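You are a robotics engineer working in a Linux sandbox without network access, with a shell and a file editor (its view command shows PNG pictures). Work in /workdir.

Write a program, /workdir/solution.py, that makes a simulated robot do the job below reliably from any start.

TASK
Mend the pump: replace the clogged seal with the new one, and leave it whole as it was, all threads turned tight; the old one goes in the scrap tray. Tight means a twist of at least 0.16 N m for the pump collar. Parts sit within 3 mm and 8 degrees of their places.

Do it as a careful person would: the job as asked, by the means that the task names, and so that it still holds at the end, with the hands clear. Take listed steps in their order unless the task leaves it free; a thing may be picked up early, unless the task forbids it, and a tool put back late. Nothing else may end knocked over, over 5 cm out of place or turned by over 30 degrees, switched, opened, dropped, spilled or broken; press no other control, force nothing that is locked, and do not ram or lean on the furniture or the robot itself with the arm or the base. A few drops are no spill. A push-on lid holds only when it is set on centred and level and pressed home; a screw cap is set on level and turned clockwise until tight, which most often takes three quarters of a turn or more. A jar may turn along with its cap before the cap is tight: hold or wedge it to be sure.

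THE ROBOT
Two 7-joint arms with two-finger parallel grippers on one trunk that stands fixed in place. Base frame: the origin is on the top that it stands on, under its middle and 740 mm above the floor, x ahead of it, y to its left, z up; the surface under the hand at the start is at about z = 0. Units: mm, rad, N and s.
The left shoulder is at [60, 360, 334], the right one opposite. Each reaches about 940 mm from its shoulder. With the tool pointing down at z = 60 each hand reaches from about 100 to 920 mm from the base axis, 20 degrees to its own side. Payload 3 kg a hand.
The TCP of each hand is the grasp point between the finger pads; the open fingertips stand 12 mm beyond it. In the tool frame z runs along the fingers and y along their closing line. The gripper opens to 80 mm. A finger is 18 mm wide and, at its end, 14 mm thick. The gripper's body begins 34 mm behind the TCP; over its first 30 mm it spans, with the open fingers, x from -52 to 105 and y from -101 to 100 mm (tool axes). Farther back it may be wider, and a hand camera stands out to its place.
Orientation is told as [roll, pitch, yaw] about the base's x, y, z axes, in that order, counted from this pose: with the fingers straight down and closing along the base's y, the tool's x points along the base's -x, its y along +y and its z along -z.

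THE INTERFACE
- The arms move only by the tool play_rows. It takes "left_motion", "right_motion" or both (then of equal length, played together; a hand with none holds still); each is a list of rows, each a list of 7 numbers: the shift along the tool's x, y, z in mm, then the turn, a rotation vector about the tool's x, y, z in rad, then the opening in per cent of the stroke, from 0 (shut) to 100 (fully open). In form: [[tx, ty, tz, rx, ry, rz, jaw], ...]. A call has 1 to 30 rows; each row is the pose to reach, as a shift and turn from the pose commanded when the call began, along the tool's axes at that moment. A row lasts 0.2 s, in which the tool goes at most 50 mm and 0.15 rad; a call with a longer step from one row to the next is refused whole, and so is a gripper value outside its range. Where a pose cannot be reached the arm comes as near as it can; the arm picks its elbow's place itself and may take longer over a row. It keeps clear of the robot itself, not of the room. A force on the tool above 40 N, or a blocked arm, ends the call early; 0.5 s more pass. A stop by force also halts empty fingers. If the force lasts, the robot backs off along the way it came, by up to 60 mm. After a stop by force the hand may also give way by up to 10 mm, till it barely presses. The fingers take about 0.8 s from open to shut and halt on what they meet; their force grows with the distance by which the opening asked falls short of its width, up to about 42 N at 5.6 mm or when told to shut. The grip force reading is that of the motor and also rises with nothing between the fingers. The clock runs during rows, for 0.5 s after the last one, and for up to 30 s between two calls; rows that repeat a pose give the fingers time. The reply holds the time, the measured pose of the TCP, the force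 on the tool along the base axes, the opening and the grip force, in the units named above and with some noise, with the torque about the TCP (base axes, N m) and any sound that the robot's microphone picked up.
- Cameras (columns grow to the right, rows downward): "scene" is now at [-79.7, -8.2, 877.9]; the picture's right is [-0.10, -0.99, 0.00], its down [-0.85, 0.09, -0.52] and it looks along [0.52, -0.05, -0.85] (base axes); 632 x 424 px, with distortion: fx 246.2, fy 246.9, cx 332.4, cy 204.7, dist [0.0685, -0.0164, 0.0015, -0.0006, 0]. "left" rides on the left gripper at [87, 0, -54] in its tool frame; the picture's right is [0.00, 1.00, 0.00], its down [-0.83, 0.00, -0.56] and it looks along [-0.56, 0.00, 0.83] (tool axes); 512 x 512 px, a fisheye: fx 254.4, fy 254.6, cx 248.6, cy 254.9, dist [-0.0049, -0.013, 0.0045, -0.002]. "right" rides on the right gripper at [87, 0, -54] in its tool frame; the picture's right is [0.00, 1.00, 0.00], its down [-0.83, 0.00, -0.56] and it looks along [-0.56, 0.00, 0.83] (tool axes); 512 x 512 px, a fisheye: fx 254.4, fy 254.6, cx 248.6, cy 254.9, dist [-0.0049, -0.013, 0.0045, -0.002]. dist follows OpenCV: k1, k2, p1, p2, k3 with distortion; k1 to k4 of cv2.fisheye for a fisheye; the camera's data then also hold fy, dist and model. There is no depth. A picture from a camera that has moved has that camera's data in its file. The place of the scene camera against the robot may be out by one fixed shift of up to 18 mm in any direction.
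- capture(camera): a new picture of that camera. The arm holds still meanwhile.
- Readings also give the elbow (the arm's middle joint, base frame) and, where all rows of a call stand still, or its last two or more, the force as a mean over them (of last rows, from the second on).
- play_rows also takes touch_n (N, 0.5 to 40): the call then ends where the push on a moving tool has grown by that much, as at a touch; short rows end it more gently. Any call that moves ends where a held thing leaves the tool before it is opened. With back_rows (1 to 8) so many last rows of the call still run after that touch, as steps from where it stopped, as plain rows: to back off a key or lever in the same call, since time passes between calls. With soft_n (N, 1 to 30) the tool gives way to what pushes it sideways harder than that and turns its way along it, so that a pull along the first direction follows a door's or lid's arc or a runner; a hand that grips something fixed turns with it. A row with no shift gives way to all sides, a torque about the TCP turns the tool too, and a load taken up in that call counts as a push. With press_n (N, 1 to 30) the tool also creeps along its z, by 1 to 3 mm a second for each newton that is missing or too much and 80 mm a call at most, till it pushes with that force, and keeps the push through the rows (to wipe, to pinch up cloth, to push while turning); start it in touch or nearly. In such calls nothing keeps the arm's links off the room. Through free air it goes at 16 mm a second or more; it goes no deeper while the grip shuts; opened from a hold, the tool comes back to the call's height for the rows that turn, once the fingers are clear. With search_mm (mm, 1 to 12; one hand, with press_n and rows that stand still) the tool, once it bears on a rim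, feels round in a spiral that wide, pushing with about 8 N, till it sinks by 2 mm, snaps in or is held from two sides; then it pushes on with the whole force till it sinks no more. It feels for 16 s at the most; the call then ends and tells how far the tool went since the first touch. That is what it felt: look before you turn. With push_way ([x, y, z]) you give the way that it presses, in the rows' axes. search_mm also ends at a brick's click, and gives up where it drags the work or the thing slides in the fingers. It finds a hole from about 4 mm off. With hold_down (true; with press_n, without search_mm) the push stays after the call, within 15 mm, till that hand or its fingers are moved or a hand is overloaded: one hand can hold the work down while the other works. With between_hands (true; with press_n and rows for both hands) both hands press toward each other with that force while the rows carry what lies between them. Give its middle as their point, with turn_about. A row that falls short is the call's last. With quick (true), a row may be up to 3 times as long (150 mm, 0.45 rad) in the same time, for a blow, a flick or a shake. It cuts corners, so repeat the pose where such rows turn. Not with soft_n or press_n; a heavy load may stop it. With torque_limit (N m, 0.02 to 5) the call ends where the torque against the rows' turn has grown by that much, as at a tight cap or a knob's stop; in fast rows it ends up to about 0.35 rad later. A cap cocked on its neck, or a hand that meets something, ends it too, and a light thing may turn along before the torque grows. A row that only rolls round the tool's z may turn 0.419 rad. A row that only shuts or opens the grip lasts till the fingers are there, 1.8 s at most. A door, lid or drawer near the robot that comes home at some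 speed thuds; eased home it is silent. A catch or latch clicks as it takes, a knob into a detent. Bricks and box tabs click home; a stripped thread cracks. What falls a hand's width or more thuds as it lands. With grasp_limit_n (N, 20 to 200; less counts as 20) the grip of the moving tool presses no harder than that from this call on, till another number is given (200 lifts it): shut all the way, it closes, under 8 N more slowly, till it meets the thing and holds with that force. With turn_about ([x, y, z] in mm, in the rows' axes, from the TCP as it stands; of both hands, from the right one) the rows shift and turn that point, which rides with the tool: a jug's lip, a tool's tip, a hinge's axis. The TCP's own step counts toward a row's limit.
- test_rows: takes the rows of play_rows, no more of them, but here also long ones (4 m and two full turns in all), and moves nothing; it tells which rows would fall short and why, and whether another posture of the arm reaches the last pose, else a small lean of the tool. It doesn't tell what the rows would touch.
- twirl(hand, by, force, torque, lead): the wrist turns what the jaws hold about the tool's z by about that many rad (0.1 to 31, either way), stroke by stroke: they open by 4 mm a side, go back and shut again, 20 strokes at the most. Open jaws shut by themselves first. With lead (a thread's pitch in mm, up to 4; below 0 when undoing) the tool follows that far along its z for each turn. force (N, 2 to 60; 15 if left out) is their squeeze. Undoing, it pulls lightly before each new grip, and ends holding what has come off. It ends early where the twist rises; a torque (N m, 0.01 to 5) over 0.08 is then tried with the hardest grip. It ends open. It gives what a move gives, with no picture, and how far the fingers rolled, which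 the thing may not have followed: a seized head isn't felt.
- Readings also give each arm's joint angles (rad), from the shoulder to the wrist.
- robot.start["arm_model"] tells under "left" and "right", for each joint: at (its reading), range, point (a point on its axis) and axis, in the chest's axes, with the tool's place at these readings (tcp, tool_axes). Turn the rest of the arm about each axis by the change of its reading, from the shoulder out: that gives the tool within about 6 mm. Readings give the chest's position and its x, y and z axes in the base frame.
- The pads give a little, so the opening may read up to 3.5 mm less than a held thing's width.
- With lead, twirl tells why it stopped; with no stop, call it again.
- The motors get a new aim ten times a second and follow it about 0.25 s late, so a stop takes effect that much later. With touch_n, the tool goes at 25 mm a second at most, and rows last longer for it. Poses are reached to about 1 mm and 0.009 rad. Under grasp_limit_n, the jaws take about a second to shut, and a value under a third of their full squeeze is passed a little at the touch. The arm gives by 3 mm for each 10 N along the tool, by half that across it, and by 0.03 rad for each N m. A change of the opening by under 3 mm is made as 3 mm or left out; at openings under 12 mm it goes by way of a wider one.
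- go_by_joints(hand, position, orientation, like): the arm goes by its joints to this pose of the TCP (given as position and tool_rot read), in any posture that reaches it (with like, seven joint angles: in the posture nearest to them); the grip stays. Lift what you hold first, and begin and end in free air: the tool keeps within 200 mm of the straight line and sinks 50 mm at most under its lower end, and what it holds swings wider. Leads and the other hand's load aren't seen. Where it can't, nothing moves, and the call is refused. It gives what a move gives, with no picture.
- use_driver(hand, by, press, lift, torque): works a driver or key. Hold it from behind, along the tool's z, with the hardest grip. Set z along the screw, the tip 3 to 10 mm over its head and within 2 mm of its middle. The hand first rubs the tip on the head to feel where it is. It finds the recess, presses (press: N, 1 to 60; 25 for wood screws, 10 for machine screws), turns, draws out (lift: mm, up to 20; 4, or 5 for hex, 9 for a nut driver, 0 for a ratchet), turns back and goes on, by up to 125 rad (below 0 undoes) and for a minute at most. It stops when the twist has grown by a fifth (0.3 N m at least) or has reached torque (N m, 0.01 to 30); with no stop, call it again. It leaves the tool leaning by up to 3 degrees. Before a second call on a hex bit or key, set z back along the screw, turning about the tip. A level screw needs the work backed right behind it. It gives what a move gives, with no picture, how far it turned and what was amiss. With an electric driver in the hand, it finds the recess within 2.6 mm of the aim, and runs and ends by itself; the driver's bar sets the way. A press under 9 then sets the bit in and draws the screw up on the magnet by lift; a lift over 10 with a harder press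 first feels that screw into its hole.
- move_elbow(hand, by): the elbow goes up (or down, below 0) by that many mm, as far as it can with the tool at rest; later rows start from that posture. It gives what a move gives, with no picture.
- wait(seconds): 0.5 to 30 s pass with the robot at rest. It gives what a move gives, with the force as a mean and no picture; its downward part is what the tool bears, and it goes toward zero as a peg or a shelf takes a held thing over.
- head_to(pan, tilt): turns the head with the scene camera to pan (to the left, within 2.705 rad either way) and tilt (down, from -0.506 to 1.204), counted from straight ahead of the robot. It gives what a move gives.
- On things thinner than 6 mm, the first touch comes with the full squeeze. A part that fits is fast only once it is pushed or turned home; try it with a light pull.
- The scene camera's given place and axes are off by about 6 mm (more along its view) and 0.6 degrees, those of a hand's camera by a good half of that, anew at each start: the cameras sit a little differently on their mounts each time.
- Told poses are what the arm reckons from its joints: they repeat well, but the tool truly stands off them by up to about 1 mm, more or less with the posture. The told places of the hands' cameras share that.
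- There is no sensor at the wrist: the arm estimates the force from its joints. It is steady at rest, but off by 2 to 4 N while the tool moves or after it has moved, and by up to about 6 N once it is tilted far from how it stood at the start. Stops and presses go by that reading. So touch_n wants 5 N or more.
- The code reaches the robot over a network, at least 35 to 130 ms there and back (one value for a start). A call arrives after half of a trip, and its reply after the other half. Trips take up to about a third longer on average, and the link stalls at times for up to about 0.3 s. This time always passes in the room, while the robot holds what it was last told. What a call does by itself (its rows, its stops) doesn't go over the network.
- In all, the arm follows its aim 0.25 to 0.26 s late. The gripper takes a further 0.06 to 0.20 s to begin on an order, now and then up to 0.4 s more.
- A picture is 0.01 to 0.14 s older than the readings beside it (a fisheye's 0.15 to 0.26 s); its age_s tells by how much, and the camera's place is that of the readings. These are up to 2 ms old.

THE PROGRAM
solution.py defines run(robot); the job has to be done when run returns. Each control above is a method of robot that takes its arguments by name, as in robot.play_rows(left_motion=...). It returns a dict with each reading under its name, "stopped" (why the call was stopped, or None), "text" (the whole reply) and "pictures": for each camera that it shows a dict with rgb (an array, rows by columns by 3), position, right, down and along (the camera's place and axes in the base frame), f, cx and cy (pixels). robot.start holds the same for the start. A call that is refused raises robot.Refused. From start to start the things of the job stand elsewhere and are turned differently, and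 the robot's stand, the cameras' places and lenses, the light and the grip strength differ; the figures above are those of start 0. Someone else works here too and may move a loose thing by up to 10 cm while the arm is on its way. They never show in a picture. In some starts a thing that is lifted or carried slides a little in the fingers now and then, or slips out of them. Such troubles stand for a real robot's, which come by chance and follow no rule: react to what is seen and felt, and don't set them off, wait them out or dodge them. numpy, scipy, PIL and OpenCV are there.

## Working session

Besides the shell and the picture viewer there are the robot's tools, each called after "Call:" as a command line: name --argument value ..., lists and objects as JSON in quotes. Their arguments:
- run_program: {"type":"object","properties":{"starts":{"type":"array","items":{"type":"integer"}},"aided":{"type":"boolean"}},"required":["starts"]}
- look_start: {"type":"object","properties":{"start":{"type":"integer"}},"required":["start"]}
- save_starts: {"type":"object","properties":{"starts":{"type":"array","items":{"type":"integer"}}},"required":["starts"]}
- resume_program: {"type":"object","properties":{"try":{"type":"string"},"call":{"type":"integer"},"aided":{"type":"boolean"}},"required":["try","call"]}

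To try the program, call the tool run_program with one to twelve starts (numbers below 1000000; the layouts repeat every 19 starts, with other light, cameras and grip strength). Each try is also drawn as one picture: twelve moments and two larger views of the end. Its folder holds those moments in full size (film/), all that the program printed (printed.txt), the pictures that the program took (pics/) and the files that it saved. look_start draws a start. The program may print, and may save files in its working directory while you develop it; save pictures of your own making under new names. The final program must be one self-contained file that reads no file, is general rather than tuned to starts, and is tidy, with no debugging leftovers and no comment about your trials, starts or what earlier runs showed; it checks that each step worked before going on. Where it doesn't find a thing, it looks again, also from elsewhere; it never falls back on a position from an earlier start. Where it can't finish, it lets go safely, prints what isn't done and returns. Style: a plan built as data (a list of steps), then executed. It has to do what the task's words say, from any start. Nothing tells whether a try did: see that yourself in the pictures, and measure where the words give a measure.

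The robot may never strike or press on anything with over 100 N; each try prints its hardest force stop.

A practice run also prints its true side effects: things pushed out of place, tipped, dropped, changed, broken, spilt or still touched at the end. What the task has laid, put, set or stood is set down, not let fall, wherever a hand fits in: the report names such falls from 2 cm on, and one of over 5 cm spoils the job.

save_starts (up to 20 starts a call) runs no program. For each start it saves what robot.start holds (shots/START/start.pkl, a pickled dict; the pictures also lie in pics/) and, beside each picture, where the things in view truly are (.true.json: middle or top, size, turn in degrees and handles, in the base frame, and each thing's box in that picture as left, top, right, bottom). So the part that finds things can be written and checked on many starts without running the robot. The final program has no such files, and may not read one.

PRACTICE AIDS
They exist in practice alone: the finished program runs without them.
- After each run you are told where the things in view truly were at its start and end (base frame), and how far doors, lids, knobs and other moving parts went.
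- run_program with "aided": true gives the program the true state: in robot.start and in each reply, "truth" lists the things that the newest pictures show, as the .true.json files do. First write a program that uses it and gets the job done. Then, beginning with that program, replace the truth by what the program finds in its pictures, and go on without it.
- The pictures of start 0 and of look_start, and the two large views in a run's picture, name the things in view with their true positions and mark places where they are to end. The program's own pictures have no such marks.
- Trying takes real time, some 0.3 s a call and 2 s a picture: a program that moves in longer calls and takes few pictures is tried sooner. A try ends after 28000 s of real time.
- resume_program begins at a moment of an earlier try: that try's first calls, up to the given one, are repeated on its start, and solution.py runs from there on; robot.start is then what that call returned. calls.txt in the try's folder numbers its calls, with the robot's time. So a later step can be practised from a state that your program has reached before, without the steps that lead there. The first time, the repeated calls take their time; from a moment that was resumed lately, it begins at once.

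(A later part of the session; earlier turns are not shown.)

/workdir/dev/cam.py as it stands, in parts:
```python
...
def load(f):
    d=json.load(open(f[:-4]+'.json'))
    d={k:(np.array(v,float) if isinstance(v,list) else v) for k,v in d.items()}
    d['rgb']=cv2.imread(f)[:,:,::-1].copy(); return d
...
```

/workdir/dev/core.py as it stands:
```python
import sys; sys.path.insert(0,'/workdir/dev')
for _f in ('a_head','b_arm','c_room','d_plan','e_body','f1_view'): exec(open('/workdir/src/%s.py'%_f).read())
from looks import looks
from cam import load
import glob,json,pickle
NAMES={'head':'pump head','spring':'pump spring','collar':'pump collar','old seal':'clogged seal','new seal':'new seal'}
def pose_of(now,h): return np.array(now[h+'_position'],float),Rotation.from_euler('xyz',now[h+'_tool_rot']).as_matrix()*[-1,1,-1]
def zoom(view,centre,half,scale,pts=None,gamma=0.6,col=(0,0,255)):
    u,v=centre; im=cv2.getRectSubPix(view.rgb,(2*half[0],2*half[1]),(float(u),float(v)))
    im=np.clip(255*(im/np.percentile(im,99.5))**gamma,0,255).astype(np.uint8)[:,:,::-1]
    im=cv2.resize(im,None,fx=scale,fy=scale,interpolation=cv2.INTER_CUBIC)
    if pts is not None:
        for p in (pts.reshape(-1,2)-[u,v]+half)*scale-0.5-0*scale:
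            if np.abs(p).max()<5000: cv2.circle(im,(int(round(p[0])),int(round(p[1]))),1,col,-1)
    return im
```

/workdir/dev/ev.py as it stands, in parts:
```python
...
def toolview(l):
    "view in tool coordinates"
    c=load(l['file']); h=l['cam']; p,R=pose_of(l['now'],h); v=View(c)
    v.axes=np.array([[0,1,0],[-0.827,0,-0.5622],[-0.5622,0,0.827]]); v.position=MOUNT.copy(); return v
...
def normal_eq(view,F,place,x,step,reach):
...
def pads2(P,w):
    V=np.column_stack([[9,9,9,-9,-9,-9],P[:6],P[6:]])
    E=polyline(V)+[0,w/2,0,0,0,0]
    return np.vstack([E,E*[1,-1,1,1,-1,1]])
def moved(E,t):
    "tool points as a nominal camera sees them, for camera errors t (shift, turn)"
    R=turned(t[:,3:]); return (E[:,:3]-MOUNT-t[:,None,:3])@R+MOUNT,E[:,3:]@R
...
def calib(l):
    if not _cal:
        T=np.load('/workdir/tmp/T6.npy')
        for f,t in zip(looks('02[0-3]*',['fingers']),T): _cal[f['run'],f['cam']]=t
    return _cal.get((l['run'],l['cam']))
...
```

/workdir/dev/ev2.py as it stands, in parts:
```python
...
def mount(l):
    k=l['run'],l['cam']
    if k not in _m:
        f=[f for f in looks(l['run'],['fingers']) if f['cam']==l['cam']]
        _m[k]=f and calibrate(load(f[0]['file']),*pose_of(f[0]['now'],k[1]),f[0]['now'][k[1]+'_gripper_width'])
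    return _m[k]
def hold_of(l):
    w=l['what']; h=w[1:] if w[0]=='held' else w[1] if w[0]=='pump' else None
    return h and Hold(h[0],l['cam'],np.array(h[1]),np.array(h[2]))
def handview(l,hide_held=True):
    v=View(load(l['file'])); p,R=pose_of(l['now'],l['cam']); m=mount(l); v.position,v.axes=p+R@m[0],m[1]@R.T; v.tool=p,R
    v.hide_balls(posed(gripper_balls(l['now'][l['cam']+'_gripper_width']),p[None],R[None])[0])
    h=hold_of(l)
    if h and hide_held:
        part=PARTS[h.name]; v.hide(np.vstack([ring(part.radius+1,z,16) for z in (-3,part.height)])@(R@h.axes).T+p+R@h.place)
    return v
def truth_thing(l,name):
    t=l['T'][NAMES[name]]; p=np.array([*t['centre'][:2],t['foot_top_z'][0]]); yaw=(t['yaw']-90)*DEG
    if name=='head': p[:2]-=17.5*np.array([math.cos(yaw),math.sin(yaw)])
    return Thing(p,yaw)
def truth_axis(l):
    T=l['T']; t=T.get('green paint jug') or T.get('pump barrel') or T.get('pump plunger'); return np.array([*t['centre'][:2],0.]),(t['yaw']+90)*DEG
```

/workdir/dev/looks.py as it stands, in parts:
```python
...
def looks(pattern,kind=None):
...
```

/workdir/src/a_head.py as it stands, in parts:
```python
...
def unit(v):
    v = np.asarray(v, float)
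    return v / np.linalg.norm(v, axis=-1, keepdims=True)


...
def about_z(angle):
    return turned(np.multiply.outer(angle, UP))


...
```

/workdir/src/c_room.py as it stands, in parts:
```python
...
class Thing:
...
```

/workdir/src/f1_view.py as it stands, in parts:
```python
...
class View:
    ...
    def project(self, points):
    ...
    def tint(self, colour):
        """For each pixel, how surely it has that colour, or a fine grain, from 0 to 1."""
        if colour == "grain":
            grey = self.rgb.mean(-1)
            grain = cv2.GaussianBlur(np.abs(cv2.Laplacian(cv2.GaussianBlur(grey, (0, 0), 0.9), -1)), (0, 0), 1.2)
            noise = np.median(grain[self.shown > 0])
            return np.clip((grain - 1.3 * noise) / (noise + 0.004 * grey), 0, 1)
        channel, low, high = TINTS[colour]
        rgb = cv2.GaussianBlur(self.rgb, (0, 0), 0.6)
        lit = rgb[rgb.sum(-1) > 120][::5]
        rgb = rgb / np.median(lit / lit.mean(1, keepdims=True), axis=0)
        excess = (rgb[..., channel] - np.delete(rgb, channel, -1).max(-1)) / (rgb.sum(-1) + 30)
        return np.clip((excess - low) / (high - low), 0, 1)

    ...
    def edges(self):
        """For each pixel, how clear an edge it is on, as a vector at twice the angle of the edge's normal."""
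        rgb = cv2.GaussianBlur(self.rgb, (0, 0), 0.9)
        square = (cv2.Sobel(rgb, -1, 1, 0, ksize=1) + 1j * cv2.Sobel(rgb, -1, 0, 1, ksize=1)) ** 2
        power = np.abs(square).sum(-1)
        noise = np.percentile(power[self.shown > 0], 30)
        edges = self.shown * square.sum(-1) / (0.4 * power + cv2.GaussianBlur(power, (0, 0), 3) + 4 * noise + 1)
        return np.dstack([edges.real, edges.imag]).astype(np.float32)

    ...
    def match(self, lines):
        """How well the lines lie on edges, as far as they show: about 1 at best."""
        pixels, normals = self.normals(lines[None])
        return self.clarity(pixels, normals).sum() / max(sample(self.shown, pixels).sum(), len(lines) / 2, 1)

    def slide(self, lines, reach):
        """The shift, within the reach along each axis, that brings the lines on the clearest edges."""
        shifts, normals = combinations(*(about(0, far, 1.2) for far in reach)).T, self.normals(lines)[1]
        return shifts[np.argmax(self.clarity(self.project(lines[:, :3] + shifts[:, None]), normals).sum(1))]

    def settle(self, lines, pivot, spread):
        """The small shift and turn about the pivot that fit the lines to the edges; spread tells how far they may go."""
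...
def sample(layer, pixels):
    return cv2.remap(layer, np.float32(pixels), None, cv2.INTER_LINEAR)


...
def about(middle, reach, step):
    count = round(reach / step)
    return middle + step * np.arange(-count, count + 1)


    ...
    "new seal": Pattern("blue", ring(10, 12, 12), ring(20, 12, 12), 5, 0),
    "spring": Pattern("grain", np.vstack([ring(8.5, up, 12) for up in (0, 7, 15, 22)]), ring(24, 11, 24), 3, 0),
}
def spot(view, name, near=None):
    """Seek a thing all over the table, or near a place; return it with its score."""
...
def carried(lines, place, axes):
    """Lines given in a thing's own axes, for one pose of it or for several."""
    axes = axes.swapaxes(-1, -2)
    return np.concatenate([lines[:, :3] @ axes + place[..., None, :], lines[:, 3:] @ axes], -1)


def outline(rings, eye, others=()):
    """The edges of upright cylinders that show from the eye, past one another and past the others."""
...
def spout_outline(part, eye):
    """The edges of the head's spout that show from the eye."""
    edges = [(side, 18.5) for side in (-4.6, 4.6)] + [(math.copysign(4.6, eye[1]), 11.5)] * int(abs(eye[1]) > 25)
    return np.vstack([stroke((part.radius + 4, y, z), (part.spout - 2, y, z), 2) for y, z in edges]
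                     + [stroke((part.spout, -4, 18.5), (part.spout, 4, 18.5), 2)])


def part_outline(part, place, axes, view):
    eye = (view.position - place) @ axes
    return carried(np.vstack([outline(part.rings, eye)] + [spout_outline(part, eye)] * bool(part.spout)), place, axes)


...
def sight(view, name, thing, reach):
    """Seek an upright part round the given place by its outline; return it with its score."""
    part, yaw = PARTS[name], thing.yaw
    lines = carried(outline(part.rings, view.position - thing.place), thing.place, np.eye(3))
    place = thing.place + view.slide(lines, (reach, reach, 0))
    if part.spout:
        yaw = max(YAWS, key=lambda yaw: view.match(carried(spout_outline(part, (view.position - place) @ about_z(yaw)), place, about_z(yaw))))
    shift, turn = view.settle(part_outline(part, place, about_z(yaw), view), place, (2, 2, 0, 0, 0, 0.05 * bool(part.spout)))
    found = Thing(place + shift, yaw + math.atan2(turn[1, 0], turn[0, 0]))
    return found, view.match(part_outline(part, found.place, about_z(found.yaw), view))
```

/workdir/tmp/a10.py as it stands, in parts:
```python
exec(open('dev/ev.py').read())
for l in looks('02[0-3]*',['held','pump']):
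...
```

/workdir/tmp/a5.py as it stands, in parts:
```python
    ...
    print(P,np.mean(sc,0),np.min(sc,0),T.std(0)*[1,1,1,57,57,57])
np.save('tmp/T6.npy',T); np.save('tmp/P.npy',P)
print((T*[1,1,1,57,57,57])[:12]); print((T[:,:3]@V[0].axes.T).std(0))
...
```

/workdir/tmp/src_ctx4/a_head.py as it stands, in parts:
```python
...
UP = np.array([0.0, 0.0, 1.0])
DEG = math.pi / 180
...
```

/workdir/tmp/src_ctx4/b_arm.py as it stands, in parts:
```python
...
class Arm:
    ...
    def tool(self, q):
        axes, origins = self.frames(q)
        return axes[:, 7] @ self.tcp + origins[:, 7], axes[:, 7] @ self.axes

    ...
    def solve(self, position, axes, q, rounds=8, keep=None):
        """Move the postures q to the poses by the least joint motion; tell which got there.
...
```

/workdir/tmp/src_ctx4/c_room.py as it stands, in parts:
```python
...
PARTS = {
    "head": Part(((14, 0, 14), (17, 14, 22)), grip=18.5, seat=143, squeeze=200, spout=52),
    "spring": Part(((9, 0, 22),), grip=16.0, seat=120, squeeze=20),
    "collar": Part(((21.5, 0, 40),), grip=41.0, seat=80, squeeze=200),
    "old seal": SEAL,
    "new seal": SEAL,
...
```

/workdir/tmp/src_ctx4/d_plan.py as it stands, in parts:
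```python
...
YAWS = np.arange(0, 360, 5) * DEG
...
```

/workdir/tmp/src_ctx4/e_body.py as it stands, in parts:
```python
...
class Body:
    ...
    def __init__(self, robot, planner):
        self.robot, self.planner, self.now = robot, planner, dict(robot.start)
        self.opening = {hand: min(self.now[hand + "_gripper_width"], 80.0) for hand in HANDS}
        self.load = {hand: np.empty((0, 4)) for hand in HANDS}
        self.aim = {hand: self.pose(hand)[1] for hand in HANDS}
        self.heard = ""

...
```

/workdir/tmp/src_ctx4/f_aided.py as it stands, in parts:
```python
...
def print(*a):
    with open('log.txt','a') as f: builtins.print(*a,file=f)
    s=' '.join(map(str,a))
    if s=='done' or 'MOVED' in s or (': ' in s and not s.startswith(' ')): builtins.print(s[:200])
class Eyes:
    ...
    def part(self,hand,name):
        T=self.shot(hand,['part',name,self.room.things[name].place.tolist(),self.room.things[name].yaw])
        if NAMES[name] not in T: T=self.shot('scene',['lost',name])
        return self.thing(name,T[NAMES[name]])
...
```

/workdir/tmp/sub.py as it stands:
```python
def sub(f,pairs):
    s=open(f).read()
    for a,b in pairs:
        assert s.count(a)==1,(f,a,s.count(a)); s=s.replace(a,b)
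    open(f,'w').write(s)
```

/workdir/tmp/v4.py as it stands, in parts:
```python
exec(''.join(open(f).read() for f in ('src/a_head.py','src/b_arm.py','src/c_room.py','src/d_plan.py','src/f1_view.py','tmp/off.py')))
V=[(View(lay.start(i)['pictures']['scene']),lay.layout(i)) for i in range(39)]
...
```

View /workdir/tmp/m2.png

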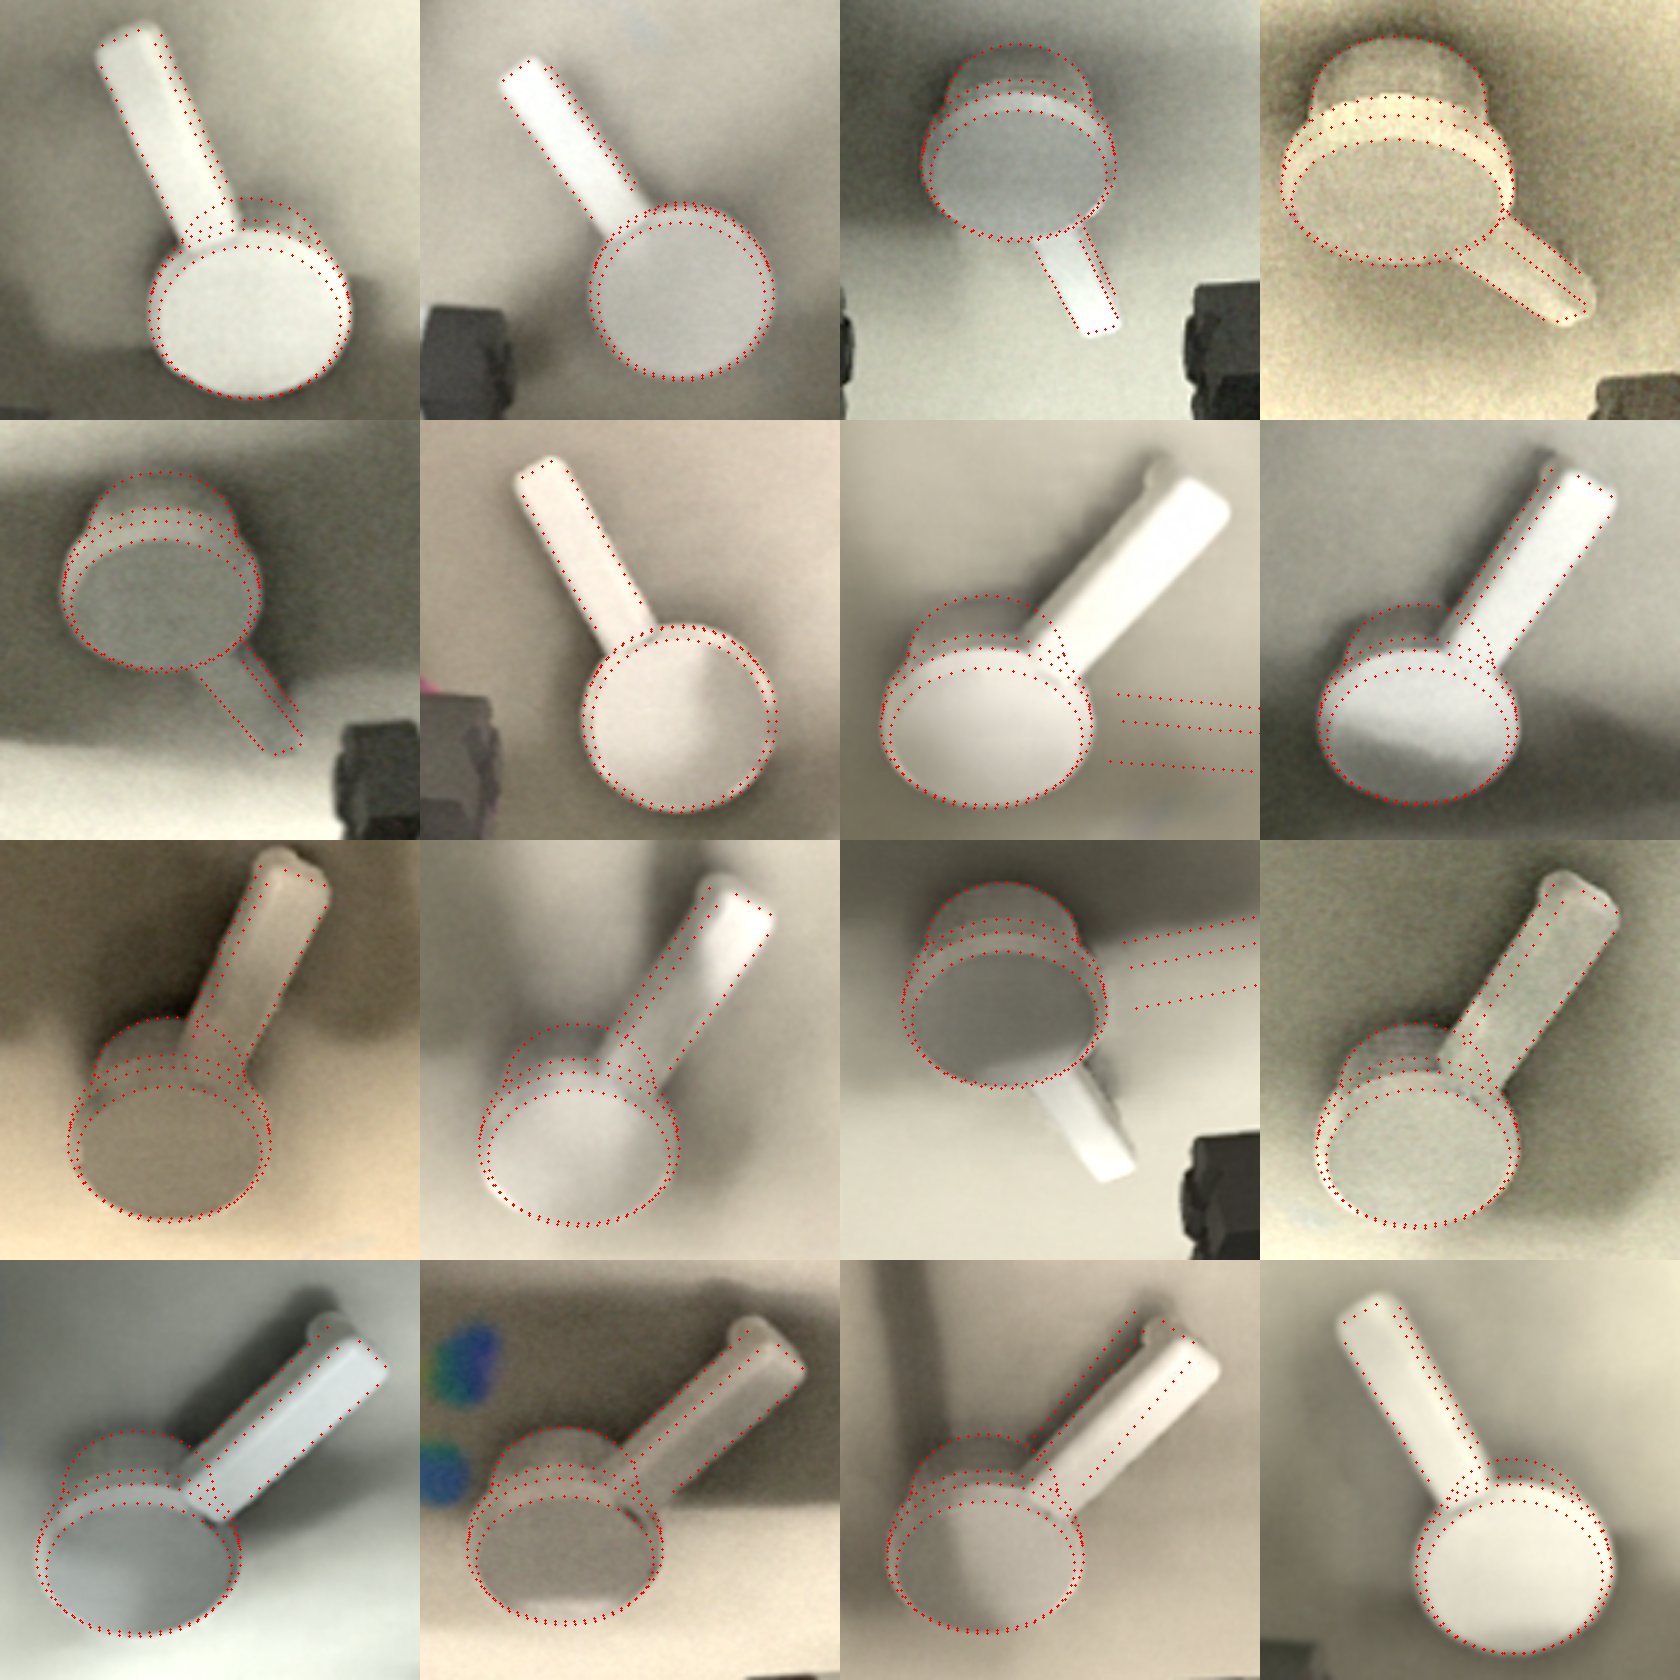

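View /workdir/tmp/m3.png

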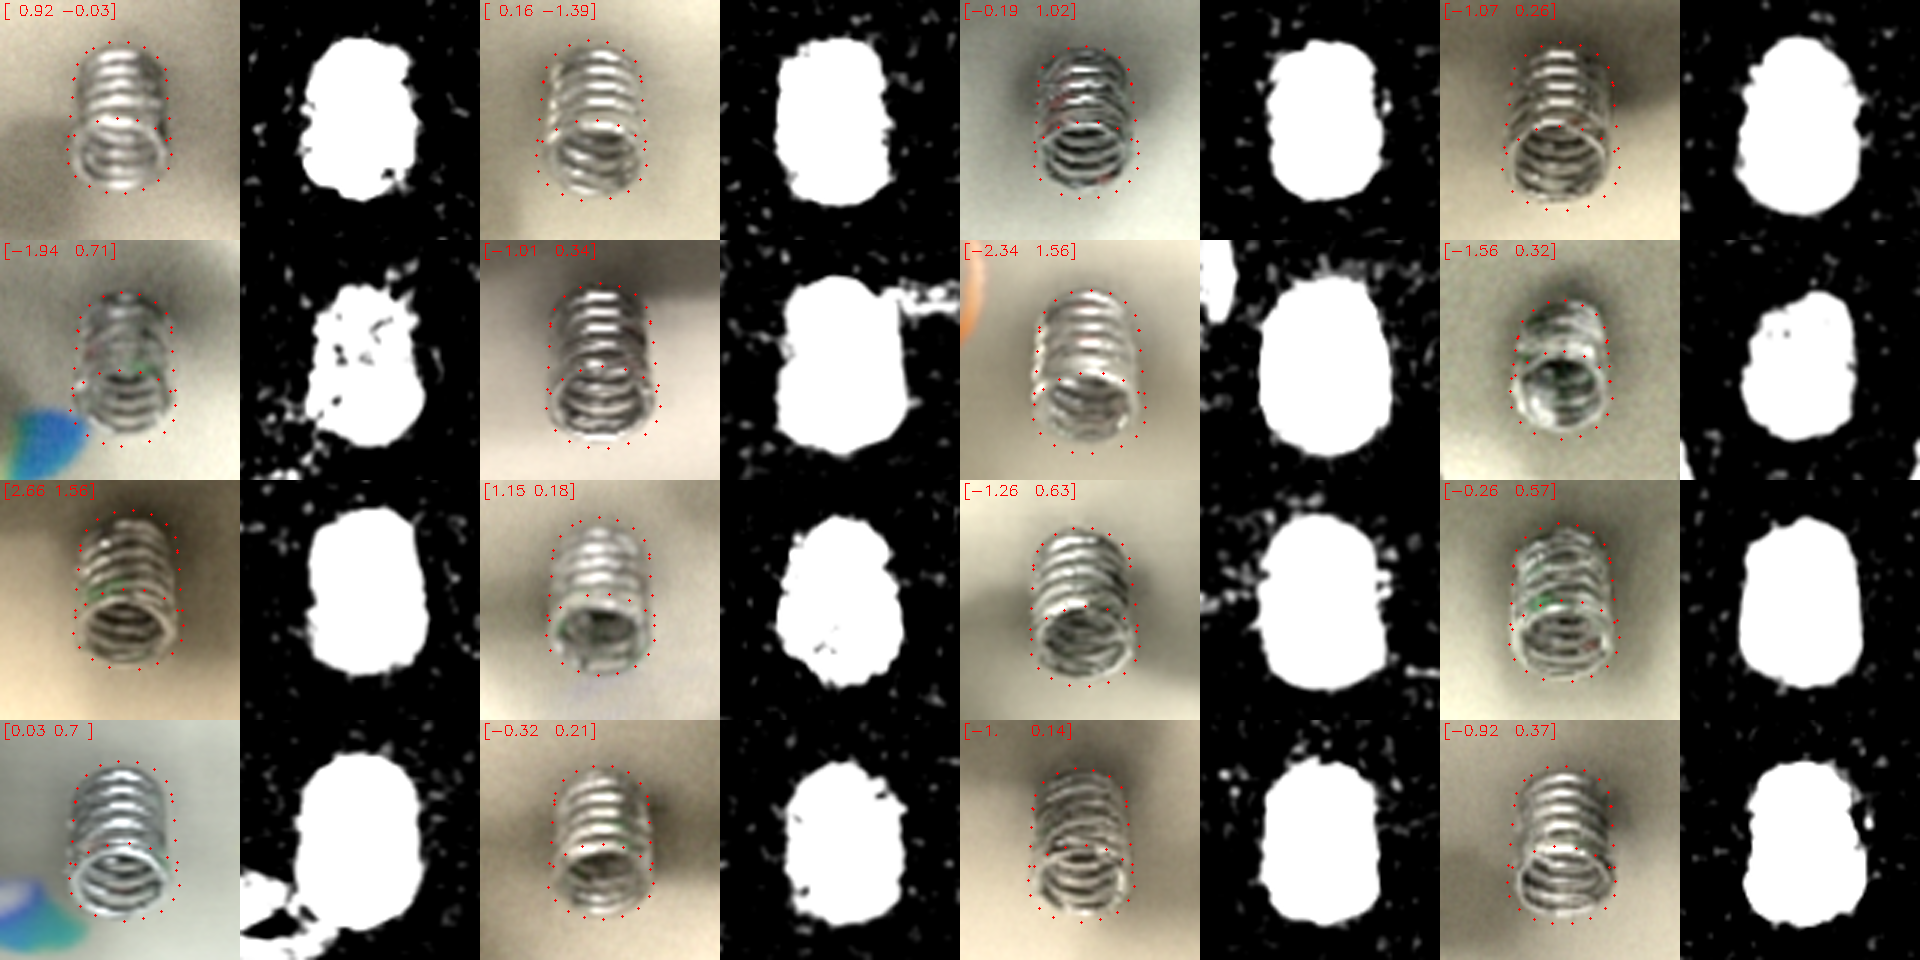

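```bash
cd /workdir; export OMP_NUM_THREADS=1; python3 - <<'E'
exec(open('tmp/sub.py').read())
sub('src/f1_view.py',[('''        power = np.abs(square).sum(-1)
        noise = np.percentile(power[self.shown > 0], 30)
        edges = self.shown * square.sum(-1) / (0.4 * power + cv2.GaussianBlur(power, (0, 0), 3) + 4 * noise + 1)
''','''        power = np.abs(square).sum(-1) + 1e-3
        nearby, noise = cv2.GaussianBlur(power, (0, 0), 3), np.percentile(power[self.shown > 0], 30)
        clarity = np.maximum(power - 0.7 * nearby, 0) / (0.4 * power + 0.7 * nearby + 3 * noise + 1)
        edges = self.shown * clarity * square.sum(-1) / power
'''),
("return np.clip((grain - 1.3 * noise) / (noise + 0.004 * grey), 0, 1)","return cv2.GaussianBlur(np.clip((grain - 1.3 * noise) / (noise + 0.004 * grey), 0, 1), (0, 0), 3)"),
("yaw = max(YAWS, key=lambda yaw: view.match(carried(spout_outline(part, (view.position - place) @ about_z(yaw)), place, about_z(yaw))))",
 """turns = about(0, math.pi, 1.5 * DEG)
        scores = [view.match(carried(spout_outline(part, (view.position - place) @ axes), place, axes)) for axes in about_z(yaw + turns)]
        yaw += turns[np.argmax(scores + 0.1 * (np.abs(turns) < 0.1))]"""),
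("(side, 18.5) for side in (-4.6, 4.6)] + [(math.copysign(4.6, eye[1]), 11.5)]","(side, 18.7) for side in (-4.9, 4.9)] + [(math.copysign(4.9, eye[1]), 11.5)]"),
])
E
sed -i 's/^v=handview(L\[5\]).*//' tmp/b1.py; python3 tmp/b1.py; python3 tmp/b2.py
```

```text
[ 0.02  0.1  -0.    1.13] [0.05 0.2  0.08 0.07] [-0.11 -0.28 -0.19  0.99] [0.11 0.5  0.17 1.22] 3.101577043533325
new seal 19 [ 0.07 -0.22  0.    0.87  0.41] [0.51 0.56 0.   0.08 0.16] [-0.94 -1.49  0.    0.67  0.18] [0.92 0.69 0.   0.97 0.65] 0.31104980017009537
collar 19 [ 0.25 -0.05  0.    0.77  0.32] [0.62 0.5  0.   0.05 0.07] [-0.66 -1.25 -0.    0.68  0.19] [ 1.3   0.76 -0.    0.86  0.41] 0.3979461193084717
head 16 [-0.29 -0.06 -0.56  0.59  0.25] [0.61 0.36 0.56 0.07 0.04] [-1.1  -0.76 -1.41  0.41  0.19] [1.61 0.46 0.61 0.68 0.37] 1.2960389256477356
spring 16 [-1.31  0.3   0.    0.73  0.  ] [0.85 0.6  0.   0.05 0.  ] [-2.53 -1.29  0.    0.61  0.  ] [1.15 1.22 0.   0.81 0.  ] 0.05270421504974365
uns/020_start1/pics/323_left.png [-0.37  0.21] 0.6 -1.1 0.65
uns/020_start3/pics/341_left.png [-0.49 -0.45] 0.1 0.1 0.67
s/022_start13/pics/315_right.png [0.06 0.06] 0.3 -1.0 0.57
ns/022_start4/pics/401_right.png [ 0.04 -0.1 ] -1.4 -0.8 0.59
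ns/022_start5/pics/303_right.png [-1.1   0.38] -1.3 -1.9 0.48
ns/022_start6/pics/401_right.png [-0.32  0.  ] -0.9 0.0 0.68
ns/022_start7/pics/358_right.png [-0.66  0.46] -0.7 0.9 0.68
ns/022_start9/pics/347_right.png [-0.53 -0.04] -0.7 -1.0 0.63
/023_start103/pics/305_right.png [ 1.61 -0.61] -1.1 -0.2 0.57
/023_start106/pics/289_right.png [-0.66 -0.04] -0.5 -2.1 0.41
/023_start107/pics/317_right.png [-0.55 -0.53] -0.1 -1.9 0.66
/023_start109/pics/313_right.png [-0.37  0.05] -0.7 -2.1 0.57
/023_start111/pics/296_right.png [-0.43 -0.27] -1.0 -0.9 0.57
/023_start113/pics/289_right.png [0.5  0.39] -1.0 -0.2 0.57
/023_start114/pics/318_right.png [-0.55  0.27] -0.5 -1.8 0.56
s/023_start115/pics/328_left.png [-0.81 -0.76] -0.2 -2.9 0.59
```

```bash
cd /workdir; export OMP_NUM_THREADS=1; python3 - <<'E'
exec(open('tmp/sub.py').read())
sub('src/f1_view.py',[("for up in (0, 7, 15, 22)","for up in (2, 9, 16, 23)")])
E
cat > tmp/b3.py <<'E'
exec(open('dev/ev2.py').read())
L=[l for l in looks('02[0-3]*',['part','held','tray']) if mount(l)]
for name in ('new seal','collar','head','spring'):
    t0=time.time(); E=[]; FP=[]
    for l in L:
        p,R=pose_of(l['now'],l['cam']); h=hold_of(l)
        if l['what'][0]=='tray': continue
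        if NAMES[name] not in l['T']: continue
        t=truth_thing(l,name); d=np.linalg.norm((t.place-p)[:2])
        if t.place[2]>2 or 115<d<150 or (d>150 and len(FP)>25): continue
        v=handview(l); g=p*[1,1,0]
        if name=='spring': c=[spot(v,name,g)]
        else: c=[sight(v,name,Thing(g+[x,y,0],0),25) for x in about(0,100,50) for y in about(0,100,50)]
        f,s=max(c,key=lambda a:a[1]); e=(f.place-t.place)@R
        vis=sample(v.shown,v.project(part_outline(PARTS[name],t.place,about_z(t.yaw),v)[None,:,:3])).mean()
        if d>150: FP.append(round(float(s),2)); continue
        if d>10: print(name,l['file'][-30:],round(d),'vis %.2f'%vis,e[:2],round(s,2))
        else: E.append([*e[:2],s])
    print(name,np.mean(E,0),np.std(E,0),np.min(E,0),np.max(E,0),'FP',sorted(FP))
E
python3 tmp/b3.py
```

```text
new seal s/020_start1/pics/084_left.png 93 vis 1.00 [0.25 0.7 ] 0.81
new seal s/020_start1/pics/190_left.png 107 vis 1.00 [1.12 0.97] 0.9
new seal /020_start3/pics/180_right.png 79 vis 1.00 [-0.84  0.82] 0.77
new seal /020_start3/pics/207_right.png 87 vis 1.00 [0.41 0.22] 0.89
new seal /020_start5/pics/145_right.png 74 vis 1.00 [-0.4   0.54] 0.71
new seal 022_start13/pics/120_right.png 89 vis 1.00 [ 0.29 -0.75] 0.86
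new seal 022_start13/pics/166_right.png 87 vis 0.61 [6.48 2.65] 0.4
new seal /022_start5/pics/099_right.png 62 vis 1.00 [ 0.72 -0.27] 0.84
new seal /022_start6/pics/217_right.png 71 vis 0.26 [118.16 -75.57] 0.26
new seal /022_start6/pics/241_right.png 108 vis 0.54 [-0.14  0.51] 0.73
new seal 023_start105/pics/110_left.png 68 vis 1.00 [-1.15  0.32] 0.54
new seal 23_start106/pics/100_right.png 67 vis 1.00 [0.54 0.34] 0.83
new seal 23_start109/pics/155_right.png 72 vis 0.14 [-19.63 -34.85] 0.4
new seal 23_start109/pics/181_right.png 106 vis 1.00 [-0.18 -1.86] 0.83
new seal 23_start110/pics/095_right.png 94 vis 1.00 [ 0.1  -1.46] 0.91
new seal 23_start110/pics/118_right.png 90 vis 1.00 [-0.29  0.58] 0.77
new seal 23_start112/pics/087_right.png 90 vis 1.00 [ 1.   -0.96] 0.84
new seal 23_start113/pics/078_right.png 113 vis 1.00 [0.61 1.42] 0.88
new seal 23_start114/pics/086_right.png 88 vis 1.00 [ 0.75 -1.01] 1.0
new seal 023_start115/pics/081_left.png 93 vis 1.00 [-0.2   0.42] 0.71
new seal 023_start115/pics/187_left.png 99 vis 1.00 [0.24 1.69] 0.84
new seal 023_start115/pics/201_left.png 80 vis 1.00 [ 0.5  -1.49] 0.87
new seal [ 0.05 -0.15  0.87] [0.51 0.49 0.09] [-0.94 -1.06  0.68] [0.92 0.69 0.97] FP [0.21, 0.21, 0.21, 0.21, 0.23, 0.25, 0.28, 0.29, 0.29, 0.3, 0.3, 0.3, 0.3, 0.31, 0.31, 0.32, 0.32, 0.35, 0.36, 0.36, 0.37, 0.37, 0.4, 0.42, 0.42, 0.45]
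collar /020_start3/pics/221_right.png 82 vis 1.00 [0.31 0.24] 0.89
collar 022_start13/pics/204_right.png 89 vis 1.00 [ 0.52 -0.37] 0.6
collar /022_start6/pics/254_right.png 71 vis 0.59 [0.29 0.35] 0.82
collar 023_start109/pics/202_left.png 70 vis 1.00 [0.32 0.51] 0.69
collar [ 0.25 -0.05  0.77] [0.63 0.5  0.06] [-0.66 -1.25  0.68] [1.32 0.77 0.86] FP [0.13, 0.15, 0.17, 0.17, 0.17, 0.19, 0.2, 0.21, 0.22, 0.22, 0.23, 0.23, 0.23, 0.23, 0.24, 0.24, 0.26, 0.26, 0.26, 0.26, 0.26, 0.28, 0.28, 0.29, 0.29, 0.4]
head s/020_start1/pics/202_left.png 98 vis 1.00 [-0.62 -1.35] 0.68
head s/020_start1/pics/205_left.png 93 vis 1.00 [-0.03 -1.16] 0.66
head /020_start7/pics/138_right.png 87 vis 1.00 [-1.94 -1.63] 0.62
head /020_start7/pics/200_right.png 94 vis 0.70 [-2.71 -2.63] 0.37
head 022_start13/pics/166_right.png 92 vis 1.00 [ 0.41 -0.29] 0.8
head 022_start13/pics/229_right.png 91 vis 1.00 [-0.2 -0.5] 0.64
head /022_start7/pics/133_right.png 94 vis 0.46 [-2.87 -2.5 ] 0.42
head /022_start7/pics/328_right.png 93 vis 1.00 [-1.3   2.59] 0.57
head 23_start103/pics/104_right.png 81 vis 1.00 [1.71 1.62] 0.74
head 23_start103/pics/148_right.png 81 vis 1.00 [ 0.15 -0.5 ] 0.75
head 23_start103/pics/223_right.png 81 vis 1.00 [-0.67 -0.11] 0.67
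head 23_start103/pics/284_right.png 80 vis 1.00 [1.98 1.52] 0.73
head 23_start106/pics/147_right.png 75 vis 1.00 [ 0.45 -0.7 ] 0.61
head 23_start106/pics/206_right.png 75 vis 1.00 [ 0.38 -1.23] 0.6
head 23_start109/pics/110_right.png 106 vis 1.00 [-0.58  1.95] 0.61
head 23_start109/pics/290_right.png 106 vis 1.00 [-0.97  1.86] 0.6
head 23_start110/pics/118_right.png 106 vis 1.00 [1.32 1.99] 0.68
head 23_start111/pics/102_right.png 82 vis 1.00 [-0.25  1.14] 0.46
head 23_start111/pics/273_right.png 82 vis 1.00 [-0.47  1.07] 0.61
head 23_start113/pics/148_right.png 87 vis 1.00 [ 1.6 -1.4] 0.61
head 23_start113/pics/187_right.png 111 vis 0.83 [ 1.19 -0.22] 0.73
head 23_start113/pics/211_right.png 87 vis 1.00 [0.41 1.53] 0.55
head 23_start114/pics/205_right.png 87 vis 1.00 [-0.34 -1.86] 0.69
head 023_start115/pics/201_left.png 93 vis 1.00 [-0.42 -3.19] 0.63
head 023_start115/pics/206_left.png 93 vis 0.63 [-2.48 -2.  ] 0.43
head [-0.29 -0.06  0.59] [0.61 0.36 0.07] [-1.1  -0.76  0.41] [1.61 0.46 0.68] FP [0.18, 0.19, 0.2, 0.21, 0.22, 0.22, 0.22, 0.22, 0.22, 0.23, 0.23, 0.23, 0.23, 0.23, 0.24, 0.25, 0.26, 0.26, 0.27, 0.28, 0.28, 0.28, 0.29, 0.3, 0.3, 0.31]
spring 022_start13/pics/204_right.png 88 vis 1.00 [ 4.05 -0.91] 0.54
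spring /022_start4/pics/204_right.png 106 vis 1.00 [ 4.49 -2.14] 0.56
spring /022_start4/pics/283_right.png 107 vis 0.59 [ 6.52 -3.11] 0.46
spring /022_start5/pics/186_right.png 61 vis 1.00 [ 1.53 -0.44] 0.76
spring 23_start103/pics/148_right.png 114 vis 1.00 [ 1.68 -2.55] 0.58
spring 23_start103/pics/223_right.png 115 vis 1.00 [-0.54  0.8 ] 0.89
spring 23_start106/pics/147_right.png 74 vis 1.00 [-4.81  0.54] 0.63
spring 23_start106/pics/182_right.png 67 vis 1.00 [ 0.58 -0.4 ] 0.75
spring 23_start106/pics/206_right.png 74 vis 1.00 [-0.66  0.42] 0.6
spring 23_start107/pics/158_right.png 95 vis 1.00 [-0.44 -0.58] 0.84
spring 23_start107/pics/232_right.png 95 vis 1.00 [0.65 1.77] 0.53
spring 23_start115/pics/156_right.png 76 vis 1.00 [0.65 0.33] 0.75
spring 23_start115/pics/238_right.png 76 vis 1.00 [-0.86  0.06] 0.39
spring [-0.46  0.29  0.71] [0.87 0.61 0.05] [-1.76 -1.36  0.6 ] [2.04 1.21 0.79] FP [0.05, 0.11, 0.11, 0.11, 0.11, 0.12, 0.12, 0.14, 0.15, 0.16, 0.17, 0.2, 0.2, 0.2, 0.21, 0.26, 0.28, 0.28, 0.28, 0.35, 0.36, 0.38, 0.4, 0.41, 0.43, 0.58]
```

```bash
cd /workdir; export OMP_NUM_THREADS=1; cat >> src/f1_view.py <<'E'
def pump_outline(view, axis, heights):
    """The lines of the plunger and of each part that is in the pump, with its underside at the given height."""
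    stacks = {name: [(radius, low + height, high + height) for radius, low, high in PARTS[name].rings]
              for name, height in heights.items()}
    stacks["plunger"] = BARREL
    whole = [cylinder for rings in stacks.values() for cylinder in rings]
    return {name: outline(rings, view.position - axis, whole) + np.r_[axis, 0, 0, 0]
            for name, rings in stacks.items() if name != "spring"}


E
cat > tmp/b4.py <<'E'
exec(open('dev/ev2.py').read())
import collections
L=[l for l in looks('02[0-3]*',['pump']) if mount(l)]
G=collections.defaultdict(list); rnd=np.random.default_rng(0); t0=time.time()
for l in L:
    v=handview(l); c,yaw=truth_axis(l); h=hold_of(l)
    H={n:(l['T'][NAMES[n]]['foot_top_z'][0] if NAMES[n] in l['T'] else PARTS[n].seat) for n in l['what'][2]}
    reach=30 if 'head' in H else 6
    a=c+rnd.uniform(-1,1,3)*[1,1,0]*reach*0.8
    a=a+v.slide(np.vstack([*pump_outline(v,a,H).values()]),(reach,reach,0))
    for _ in range(2): a=a+v.settle(np.vstack([*pump_outline(v,a,H).values()]),a,(2,2,0,0,0,0))[0]
    O=pump_outline(v,a,H); e=(a-c)@about_z(math.atan2(*v.tool[1][1::-1,0]))
    sc={n:round(float(v.match(x)),2) for n,x in O.items() if len(x)>15}
    G[(h and h.name,tuple(H),H.get('collar',0)>85)].append([*e[:2],v.match(np.vstack([*O.values()])),*[sc.get(n,np.nan) for n in O]])
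    if np.abs(e).max()>1.5: print(l['file'][-30:],e,sc)
import warnings; warnings.simplefilter('ignore')
for k,E in G.items(): print(k,len(E),'\n    ',np.nanmean(E,0),np.nanstd(E,0)[:2],np.nanmin(E,0),np.nanmax(E,0)[:2])
print((time.time()-t0)/len(L))
E
python3 tmp/b4.py
cat > tmp/b5.py <<'E'
exec(open('dev/ev2.py').read())
import collections
L=[l for l in looks('02[0-3]*',['pump','held']) if mount(l) and hold_of(l) and NAMES[hold_of(l).name] in l['T']]
G=collections.defaultdict(list); out=[]
for l in L:
    v=handview(l,False); h=hold_of(l); p,R=v.tool; part=PARTS[h.name]; t=truth_thing(l,h.name)
    place,axes=p+R@h.place,R@h.axes; p0=place
    place=place+v.slide(part_outline(part,place,axes,v),(0,0,6))
    piv=place+part.grip*UP
    sh,turn=v.settle(part_outline(part,place,axes,v),piv,(0.5,0.5,2,.02,.02,.01)); place=piv+sh+turn@(place-piv); axes=turn@axes
    Z=about_z(math.atan2(*R[1::-1,0])); s=v.match(part_outline(part,place,axes,v)); tilt=math.degrees(math.acos(min(axes[2,2],1)))
    T=l['T'][NAMES[h.name]]
    G[h.name].append([*((place-t.place)@Z),*((p0-t.place)@Z),tilt-T['tilt'],s])
    if h.name!='spring' and (np.abs(place-p0).max()>2 or T['tilt']>1 or tilt>3):
        print(l['file'][-30:],h.name,'seen',(place-p0)@Z,'true',(t.place-p0)@Z,round(tilt,1),T['tilt'],round(s,2))
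        out.append(zoom(v,v.project(place+axes@(part.height/2*UP)),(70,70),3,v.project(part_outline(part,place,axes,v)[:,:3]),gamma=0.5))
for k,E in G.items(): print(k,len(E),'\n    ',np.mean(E,0),np.std(E,0),'\n    ',np.min(E,0),np.max(E,0))
out=(out+[out[0]*0]*16)[:16]
cv2.imwrite('tmp/m2.png',np.vstack([np.hstack(out[i:i+4]) for i in (0,4,8,12)]))
E
python3 tmp/b5.py
```

```text
s/020_start1/pics/217_left.png [ 6.05 -0.16  0.  ] {'plunger': 0.46}
/020_start3/pics/269_right.png [1.68 0.01 0.  ] {'collar': 0.81, 'plunger': 0.35}
022_start13/pics/131_right.png [1.97 0.62 0.  ] {'collar': 0.6, 'plunger': 0.24}
022_start13/pics/253_right.png [ 2.15 -0.24  0.  ] {'collar': 0.71, 'plunger': 0.19}
022_start13/pics/302_right.png [ 1.57 -0.02  0.  ] {'collar': 0.78, 'plunger': 0.28}
/022_start7/pics/248_right.png [-1.51  0.86  0.  ] {'plunger': 0.53}
/022_start9/pics/241_right.png [-15.4   -1.66   0.  ] {'plunger': 0.11}
23_start103/pics/094_right.png [1.83 0.58 0.  ] {'collar': 0.77, 'plunger': 0.11}
23_start103/pics/115_right.png [1.8  0.11 0.  ] {'collar': 0.69, 'plunger': 0.35}
23_start103/pics/247_right.png [2.25 1.25 0.  ] {'collar': 0.79, 'plunger': 0.29}
23_start103/pics/294_right.png [ 1.93 -0.03  0.  ] {'collar': 0.75, 'plunger': 0.29}
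23_start103/pics/316_right.png [2.14 0.01 0.  ] {'collar': 0.67, 'plunger': 0.01}
023_start109/pics/214_left.png [-0.54  1.54  0.  ] {'plunger': 0.36}
(None, ('old seal', 'collar', 'spring', 'head'), False) 46 
     [-0.25  0.16  0.53   nan  0.52  0.54   nan] [0.57 0.36] [-1.25 -0.74  0.32   nan  0.25  0.37   nan] [1.14 0.92]
(None, ('old seal', 'collar', 'spring'), False) 21 
     [0.3  0.07 0.57  nan 0.67 0.22] [0.64 0.43] [-0.58 -0.94  0.45   nan  0.51  0.07] [1.83 0.77]
(None, ('old seal', 'collar'), False) 20 
     [0.6  0.18 0.62  nan 0.72 0.33] [0.59 0.46] [-0.53 -0.82  0.51   nan  0.6   0.12] [1.97 0.79]
(None, ('old seal',), False) 19 
     [-0.05  0.29  0.58  0.55  0.61] [0.46 0.5 ] [-0.66 -0.69  0.52  0.38  0.48] [1.17 1.34]
('new seal', (), False) 16 
     [-0.9   0.15  0.43  0.43] [4.12 0.7 ] [-15.4   -1.66   0.11   0.11] [6.05 1.54]
('collar', ('new seal',), False) 16 
     [0.39 0.22 0.65 0.63 0.66] [0.33 0.52] [-0.14 -0.73  0.54  0.47  0.58] [0.91 1.11]
(None, ('new seal', 'collar'), True) 16 
     [0.6  0.04 0.64  nan 0.75 0.27] [0.73 0.56] [-0.16 -0.79  0.5    nan  0.6   0.16] [2.25 1.35]
('spring', ('new seal', 'collar'), False) 16 
     [0.59 0.04 0.56  nan 0.66 0.23] [0.65 0.39] [-0.4  -0.57  0.43   nan  0.53  0.05] [1.93 0.64]
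('head', ('new seal', 'collar', 'spring'), False) 16 
     [ 0.54  0.1   0.64   nan  0.68 -0.01] [0.62 0.37] [-0.75 -0.55  0.47   nan  0.47 -0.08] [2.14 0.81]
0.0595414920519757
/020_start5/pics/145_right.png collar seen [ 0.78 -0.04  2.01] true [-0.46 -0.43  0.1 ] 1.1 0 0.7
/020_start7/pics/097_right.png head seen [-0.51  0.07  1.1 ] true [-0.13 -0.   -3.1 ] 1.4 3 0.46
/022_start9/pics/172_right.png collar seen [ 2.55  0.31 -1.67] true [ 0.88 -0.51 -3.1 ] 1.6 1 0.73
/022_start9/pics/241_right.png new seal seen [-0.38  0.07  2.9 ] true [-0.53  0.31  0.5 ] 0.1 0 0.97
23_start107/pics/330_right.png head seen [-0.17  0.12  1.  ] true [ 0.34  0.07 -2.5 ] 1.1 3 0.55
head 37 
     [-0.57 -0.15  1.17  0.01 -0.09  0.27  0.8   0.5 ] [0.62 0.51 0.82 0.55 0.43 0.84 0.86 0.09] 
     [-1.85 -1.1  -0.37 -1.22 -1.04 -1.   -1.89  0.28] [0.82 0.87 4.2  1.34 0.86 3.1  2.76 0.72]
spring 37 
     [-0.22 -0.06  1.75  0.14 -0.04 -0.17  0.78  0.32] [0.63 0.65 1.48 0.42 0.42 0.36 0.56 0.06] 
     [-1.59 -1.64 -1.32 -0.84 -1.18 -1.   -0.82  0.2 ] [1.46 1.17 5.89 1.45 0.8  0.7  1.83 0.46]
collar 35 
     [ 1.01  0.19  1.15 -0.01  0.16  0.24  0.92  0.77] [0.51 0.48 0.38 0.53 0.48 0.72 0.43 0.08] 
     [ 0.14 -0.71  0.36 -1.47 -0.74 -0.7  -0.09  0.59] [1.95 1.36 1.91 0.99 1.67 3.1  1.7  0.93]
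old seal 17 
     [ 0.1   0.    0.93  0.11 -0.04  0.27  0.32  0.68] [0.63 0.42 0.4  0.68 0.41 0.74 0.32 0.1 ] 
     [-0.71 -0.82  0.32 -0.77 -0.94 -0.3  -0.63  0.46] [1.4  0.85 1.61 1.51 0.65 2.9  0.98 0.87]
new seal 16 
     [-0.2  -0.09  0.87  0.02 -0.09  0.08  0.36  0.8 ] [0.5  0.36 0.63 0.54 0.38 0.32 0.21 0.1 ] 
     [-1.16 -0.55  0.06 -1.18 -0.62 -0.5   0.06  0.51] [0.66 0.61 2.41 1.25 0.6  0.6  0.83 0.97]
```

```bash
cd /workdir; export OMP_NUM_THREADS=1; cat > tmp/a11.py <<'E'
exec(open('dev/ev.py').read())
import collections
L=[l for l in looks('02[0-3]*',['fingers','part','pump']) if calib(l) is not None and not (l['what'][0]=='pump' and l['what'][1])]
G=collections.defaultdict(list)
for l in L:
    v=toolview(l); F=edges(v.rgb).astype(np.float16); v.rgb=None; v.shown=None; v.picture=dict(v.picture,rgb=None)
    G[l['run'],l['cam']].append((v,F[290:420].copy(),l['now'][l['cam']+'_gripper_width'],calib(l)))
G={k:g for k,g in G.items() if len(g)>2}; print(len(G))
def full(F): o=np.zeros((512,512,2),np.float32); o[290:420]=F; return o
P=np.load('tmp/P.npy'); T={k:g[0][3].copy() for k,g in G.items()}; S=np.array([3,2,4,.006,.006,.006])
ray=unit([-86.7,0,54])
def E_(P,w): return pads2(P[:12],w)+np.r_[P[12]*ray,0,0,0]
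# gauge: joint Schur solve
P=np.r_[P,0.]; ks=list(G)
for it in range(7):
    n=13; H=np.zeros((n+6*len(ks),)*2); b=np.zeros(len(H)); sc=[]
    for j,k in enumerate(ks):
        idx=np.r_[0:n,n+6*j:n+6*j+6]; step=np.r_[np.full(n,0.1),0.1*S]
        for v,F,w,_ in G[k]:
            def pl(xs):
                o=[moved(E_(x[:n],w),x[None,n:]) for x in xs]; return np.vstack([a for a,b in o]),np.vstack([b for a,b in o])
            h,g,wt,d=normal_eq(v,full(F),pl,np.r_[P,T[k]],step,1.3); H[np.ix_(idx,idx)]+=100*h; b[idx]+=10*g; sc.append((w,wt.mean(),np.sqrt((wt*d*d).sum()/wt.sum())))
        H[idx[n:],idx[n:]]+=1; b[idx[n:]]-=T[k]/S
    H[range(n),range(n)]+=0.05
    x=np.linalg.solve(H,b)*1.3; P=P+x[:n]
    for j,k in enumerate(ks): T[k]=T[k]+x[n+6*j:n+6*j+6]*S
    print(P,np.mean(list(T.values()),0),np.mean(sc,0))
print(np.column_stack([[9,9,9,-9,-9,-9],P[:6],P[6:12]])+P[12]*ray)
E
python3 tmp/a11.py
```

```text
28
[-0.24  9.12  9.18  8.02  0.12  0.08  7.74  7.97 -6.08 -6.8  -6.59 -2.05 -1.99] [ 0.14  0.3  -0.26  0.    0.    0.  ] [55.37  0.93  0.39]
[-0.9   9.1   9.15  8.03  0.11  0.04  7.83  8.07 -5.94 -6.69 -6.48 -2.55 -1.86] [ 0.    0.29 -0.01  0.    0.    0.  ] [55.37  0.94  0.25]
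[-1.58  9.1   9.15  8.02  0.1   0.06  7.81  8.03 -5.98 -6.72 -6.51 -3.09 -1.92] [ 0.04  0.29 -0.08  0.    0.    0.  ] [55.37  0.94  0.25]
[-2.28  9.1   9.15  8.02  0.09  0.08  7.82  8.01 -5.98 -6.73 -6.51 -3.63 -1.9 ] [ 0.03  0.3  -0.07  0.    0.    0.  ] [55.37  0.93  0.25]
[-2.89  9.1   9.15  8.02  0.06  0.1   7.82  8.03 -5.97 -6.71 -6.5  -4.18 -1.91] [ 0.03  0.29 -0.05  0.    0.    0.  ] [55.37  0.92  0.25]
[-3.48  9.1   9.14  8.02 -0.01  0.15  7.83  8.02 -5.96 -6.7  -6.49 -4.68 -1.92] [ 0.04  0.3  -0.05  0.    0.    0.  ] [55.37  0.92  0.25]
[-4.    9.09  9.14  8.02 -0.21  0.24  7.81  8.02 -5.97 -6.71 -6.5  -5.01 -1.93] [ 0.03  0.3  -0.06  0.    0.    0.  ] [55.37  0.9   0.25]
[[10.64 -4.    6.78]
 [10.64  9.09  6.99]
 [10.64  9.14 -6.99]
 [-7.36  8.02 -7.73]
 [-7.36 -0.21 -7.52]
 [-7.36  0.24 -6.03]]
```

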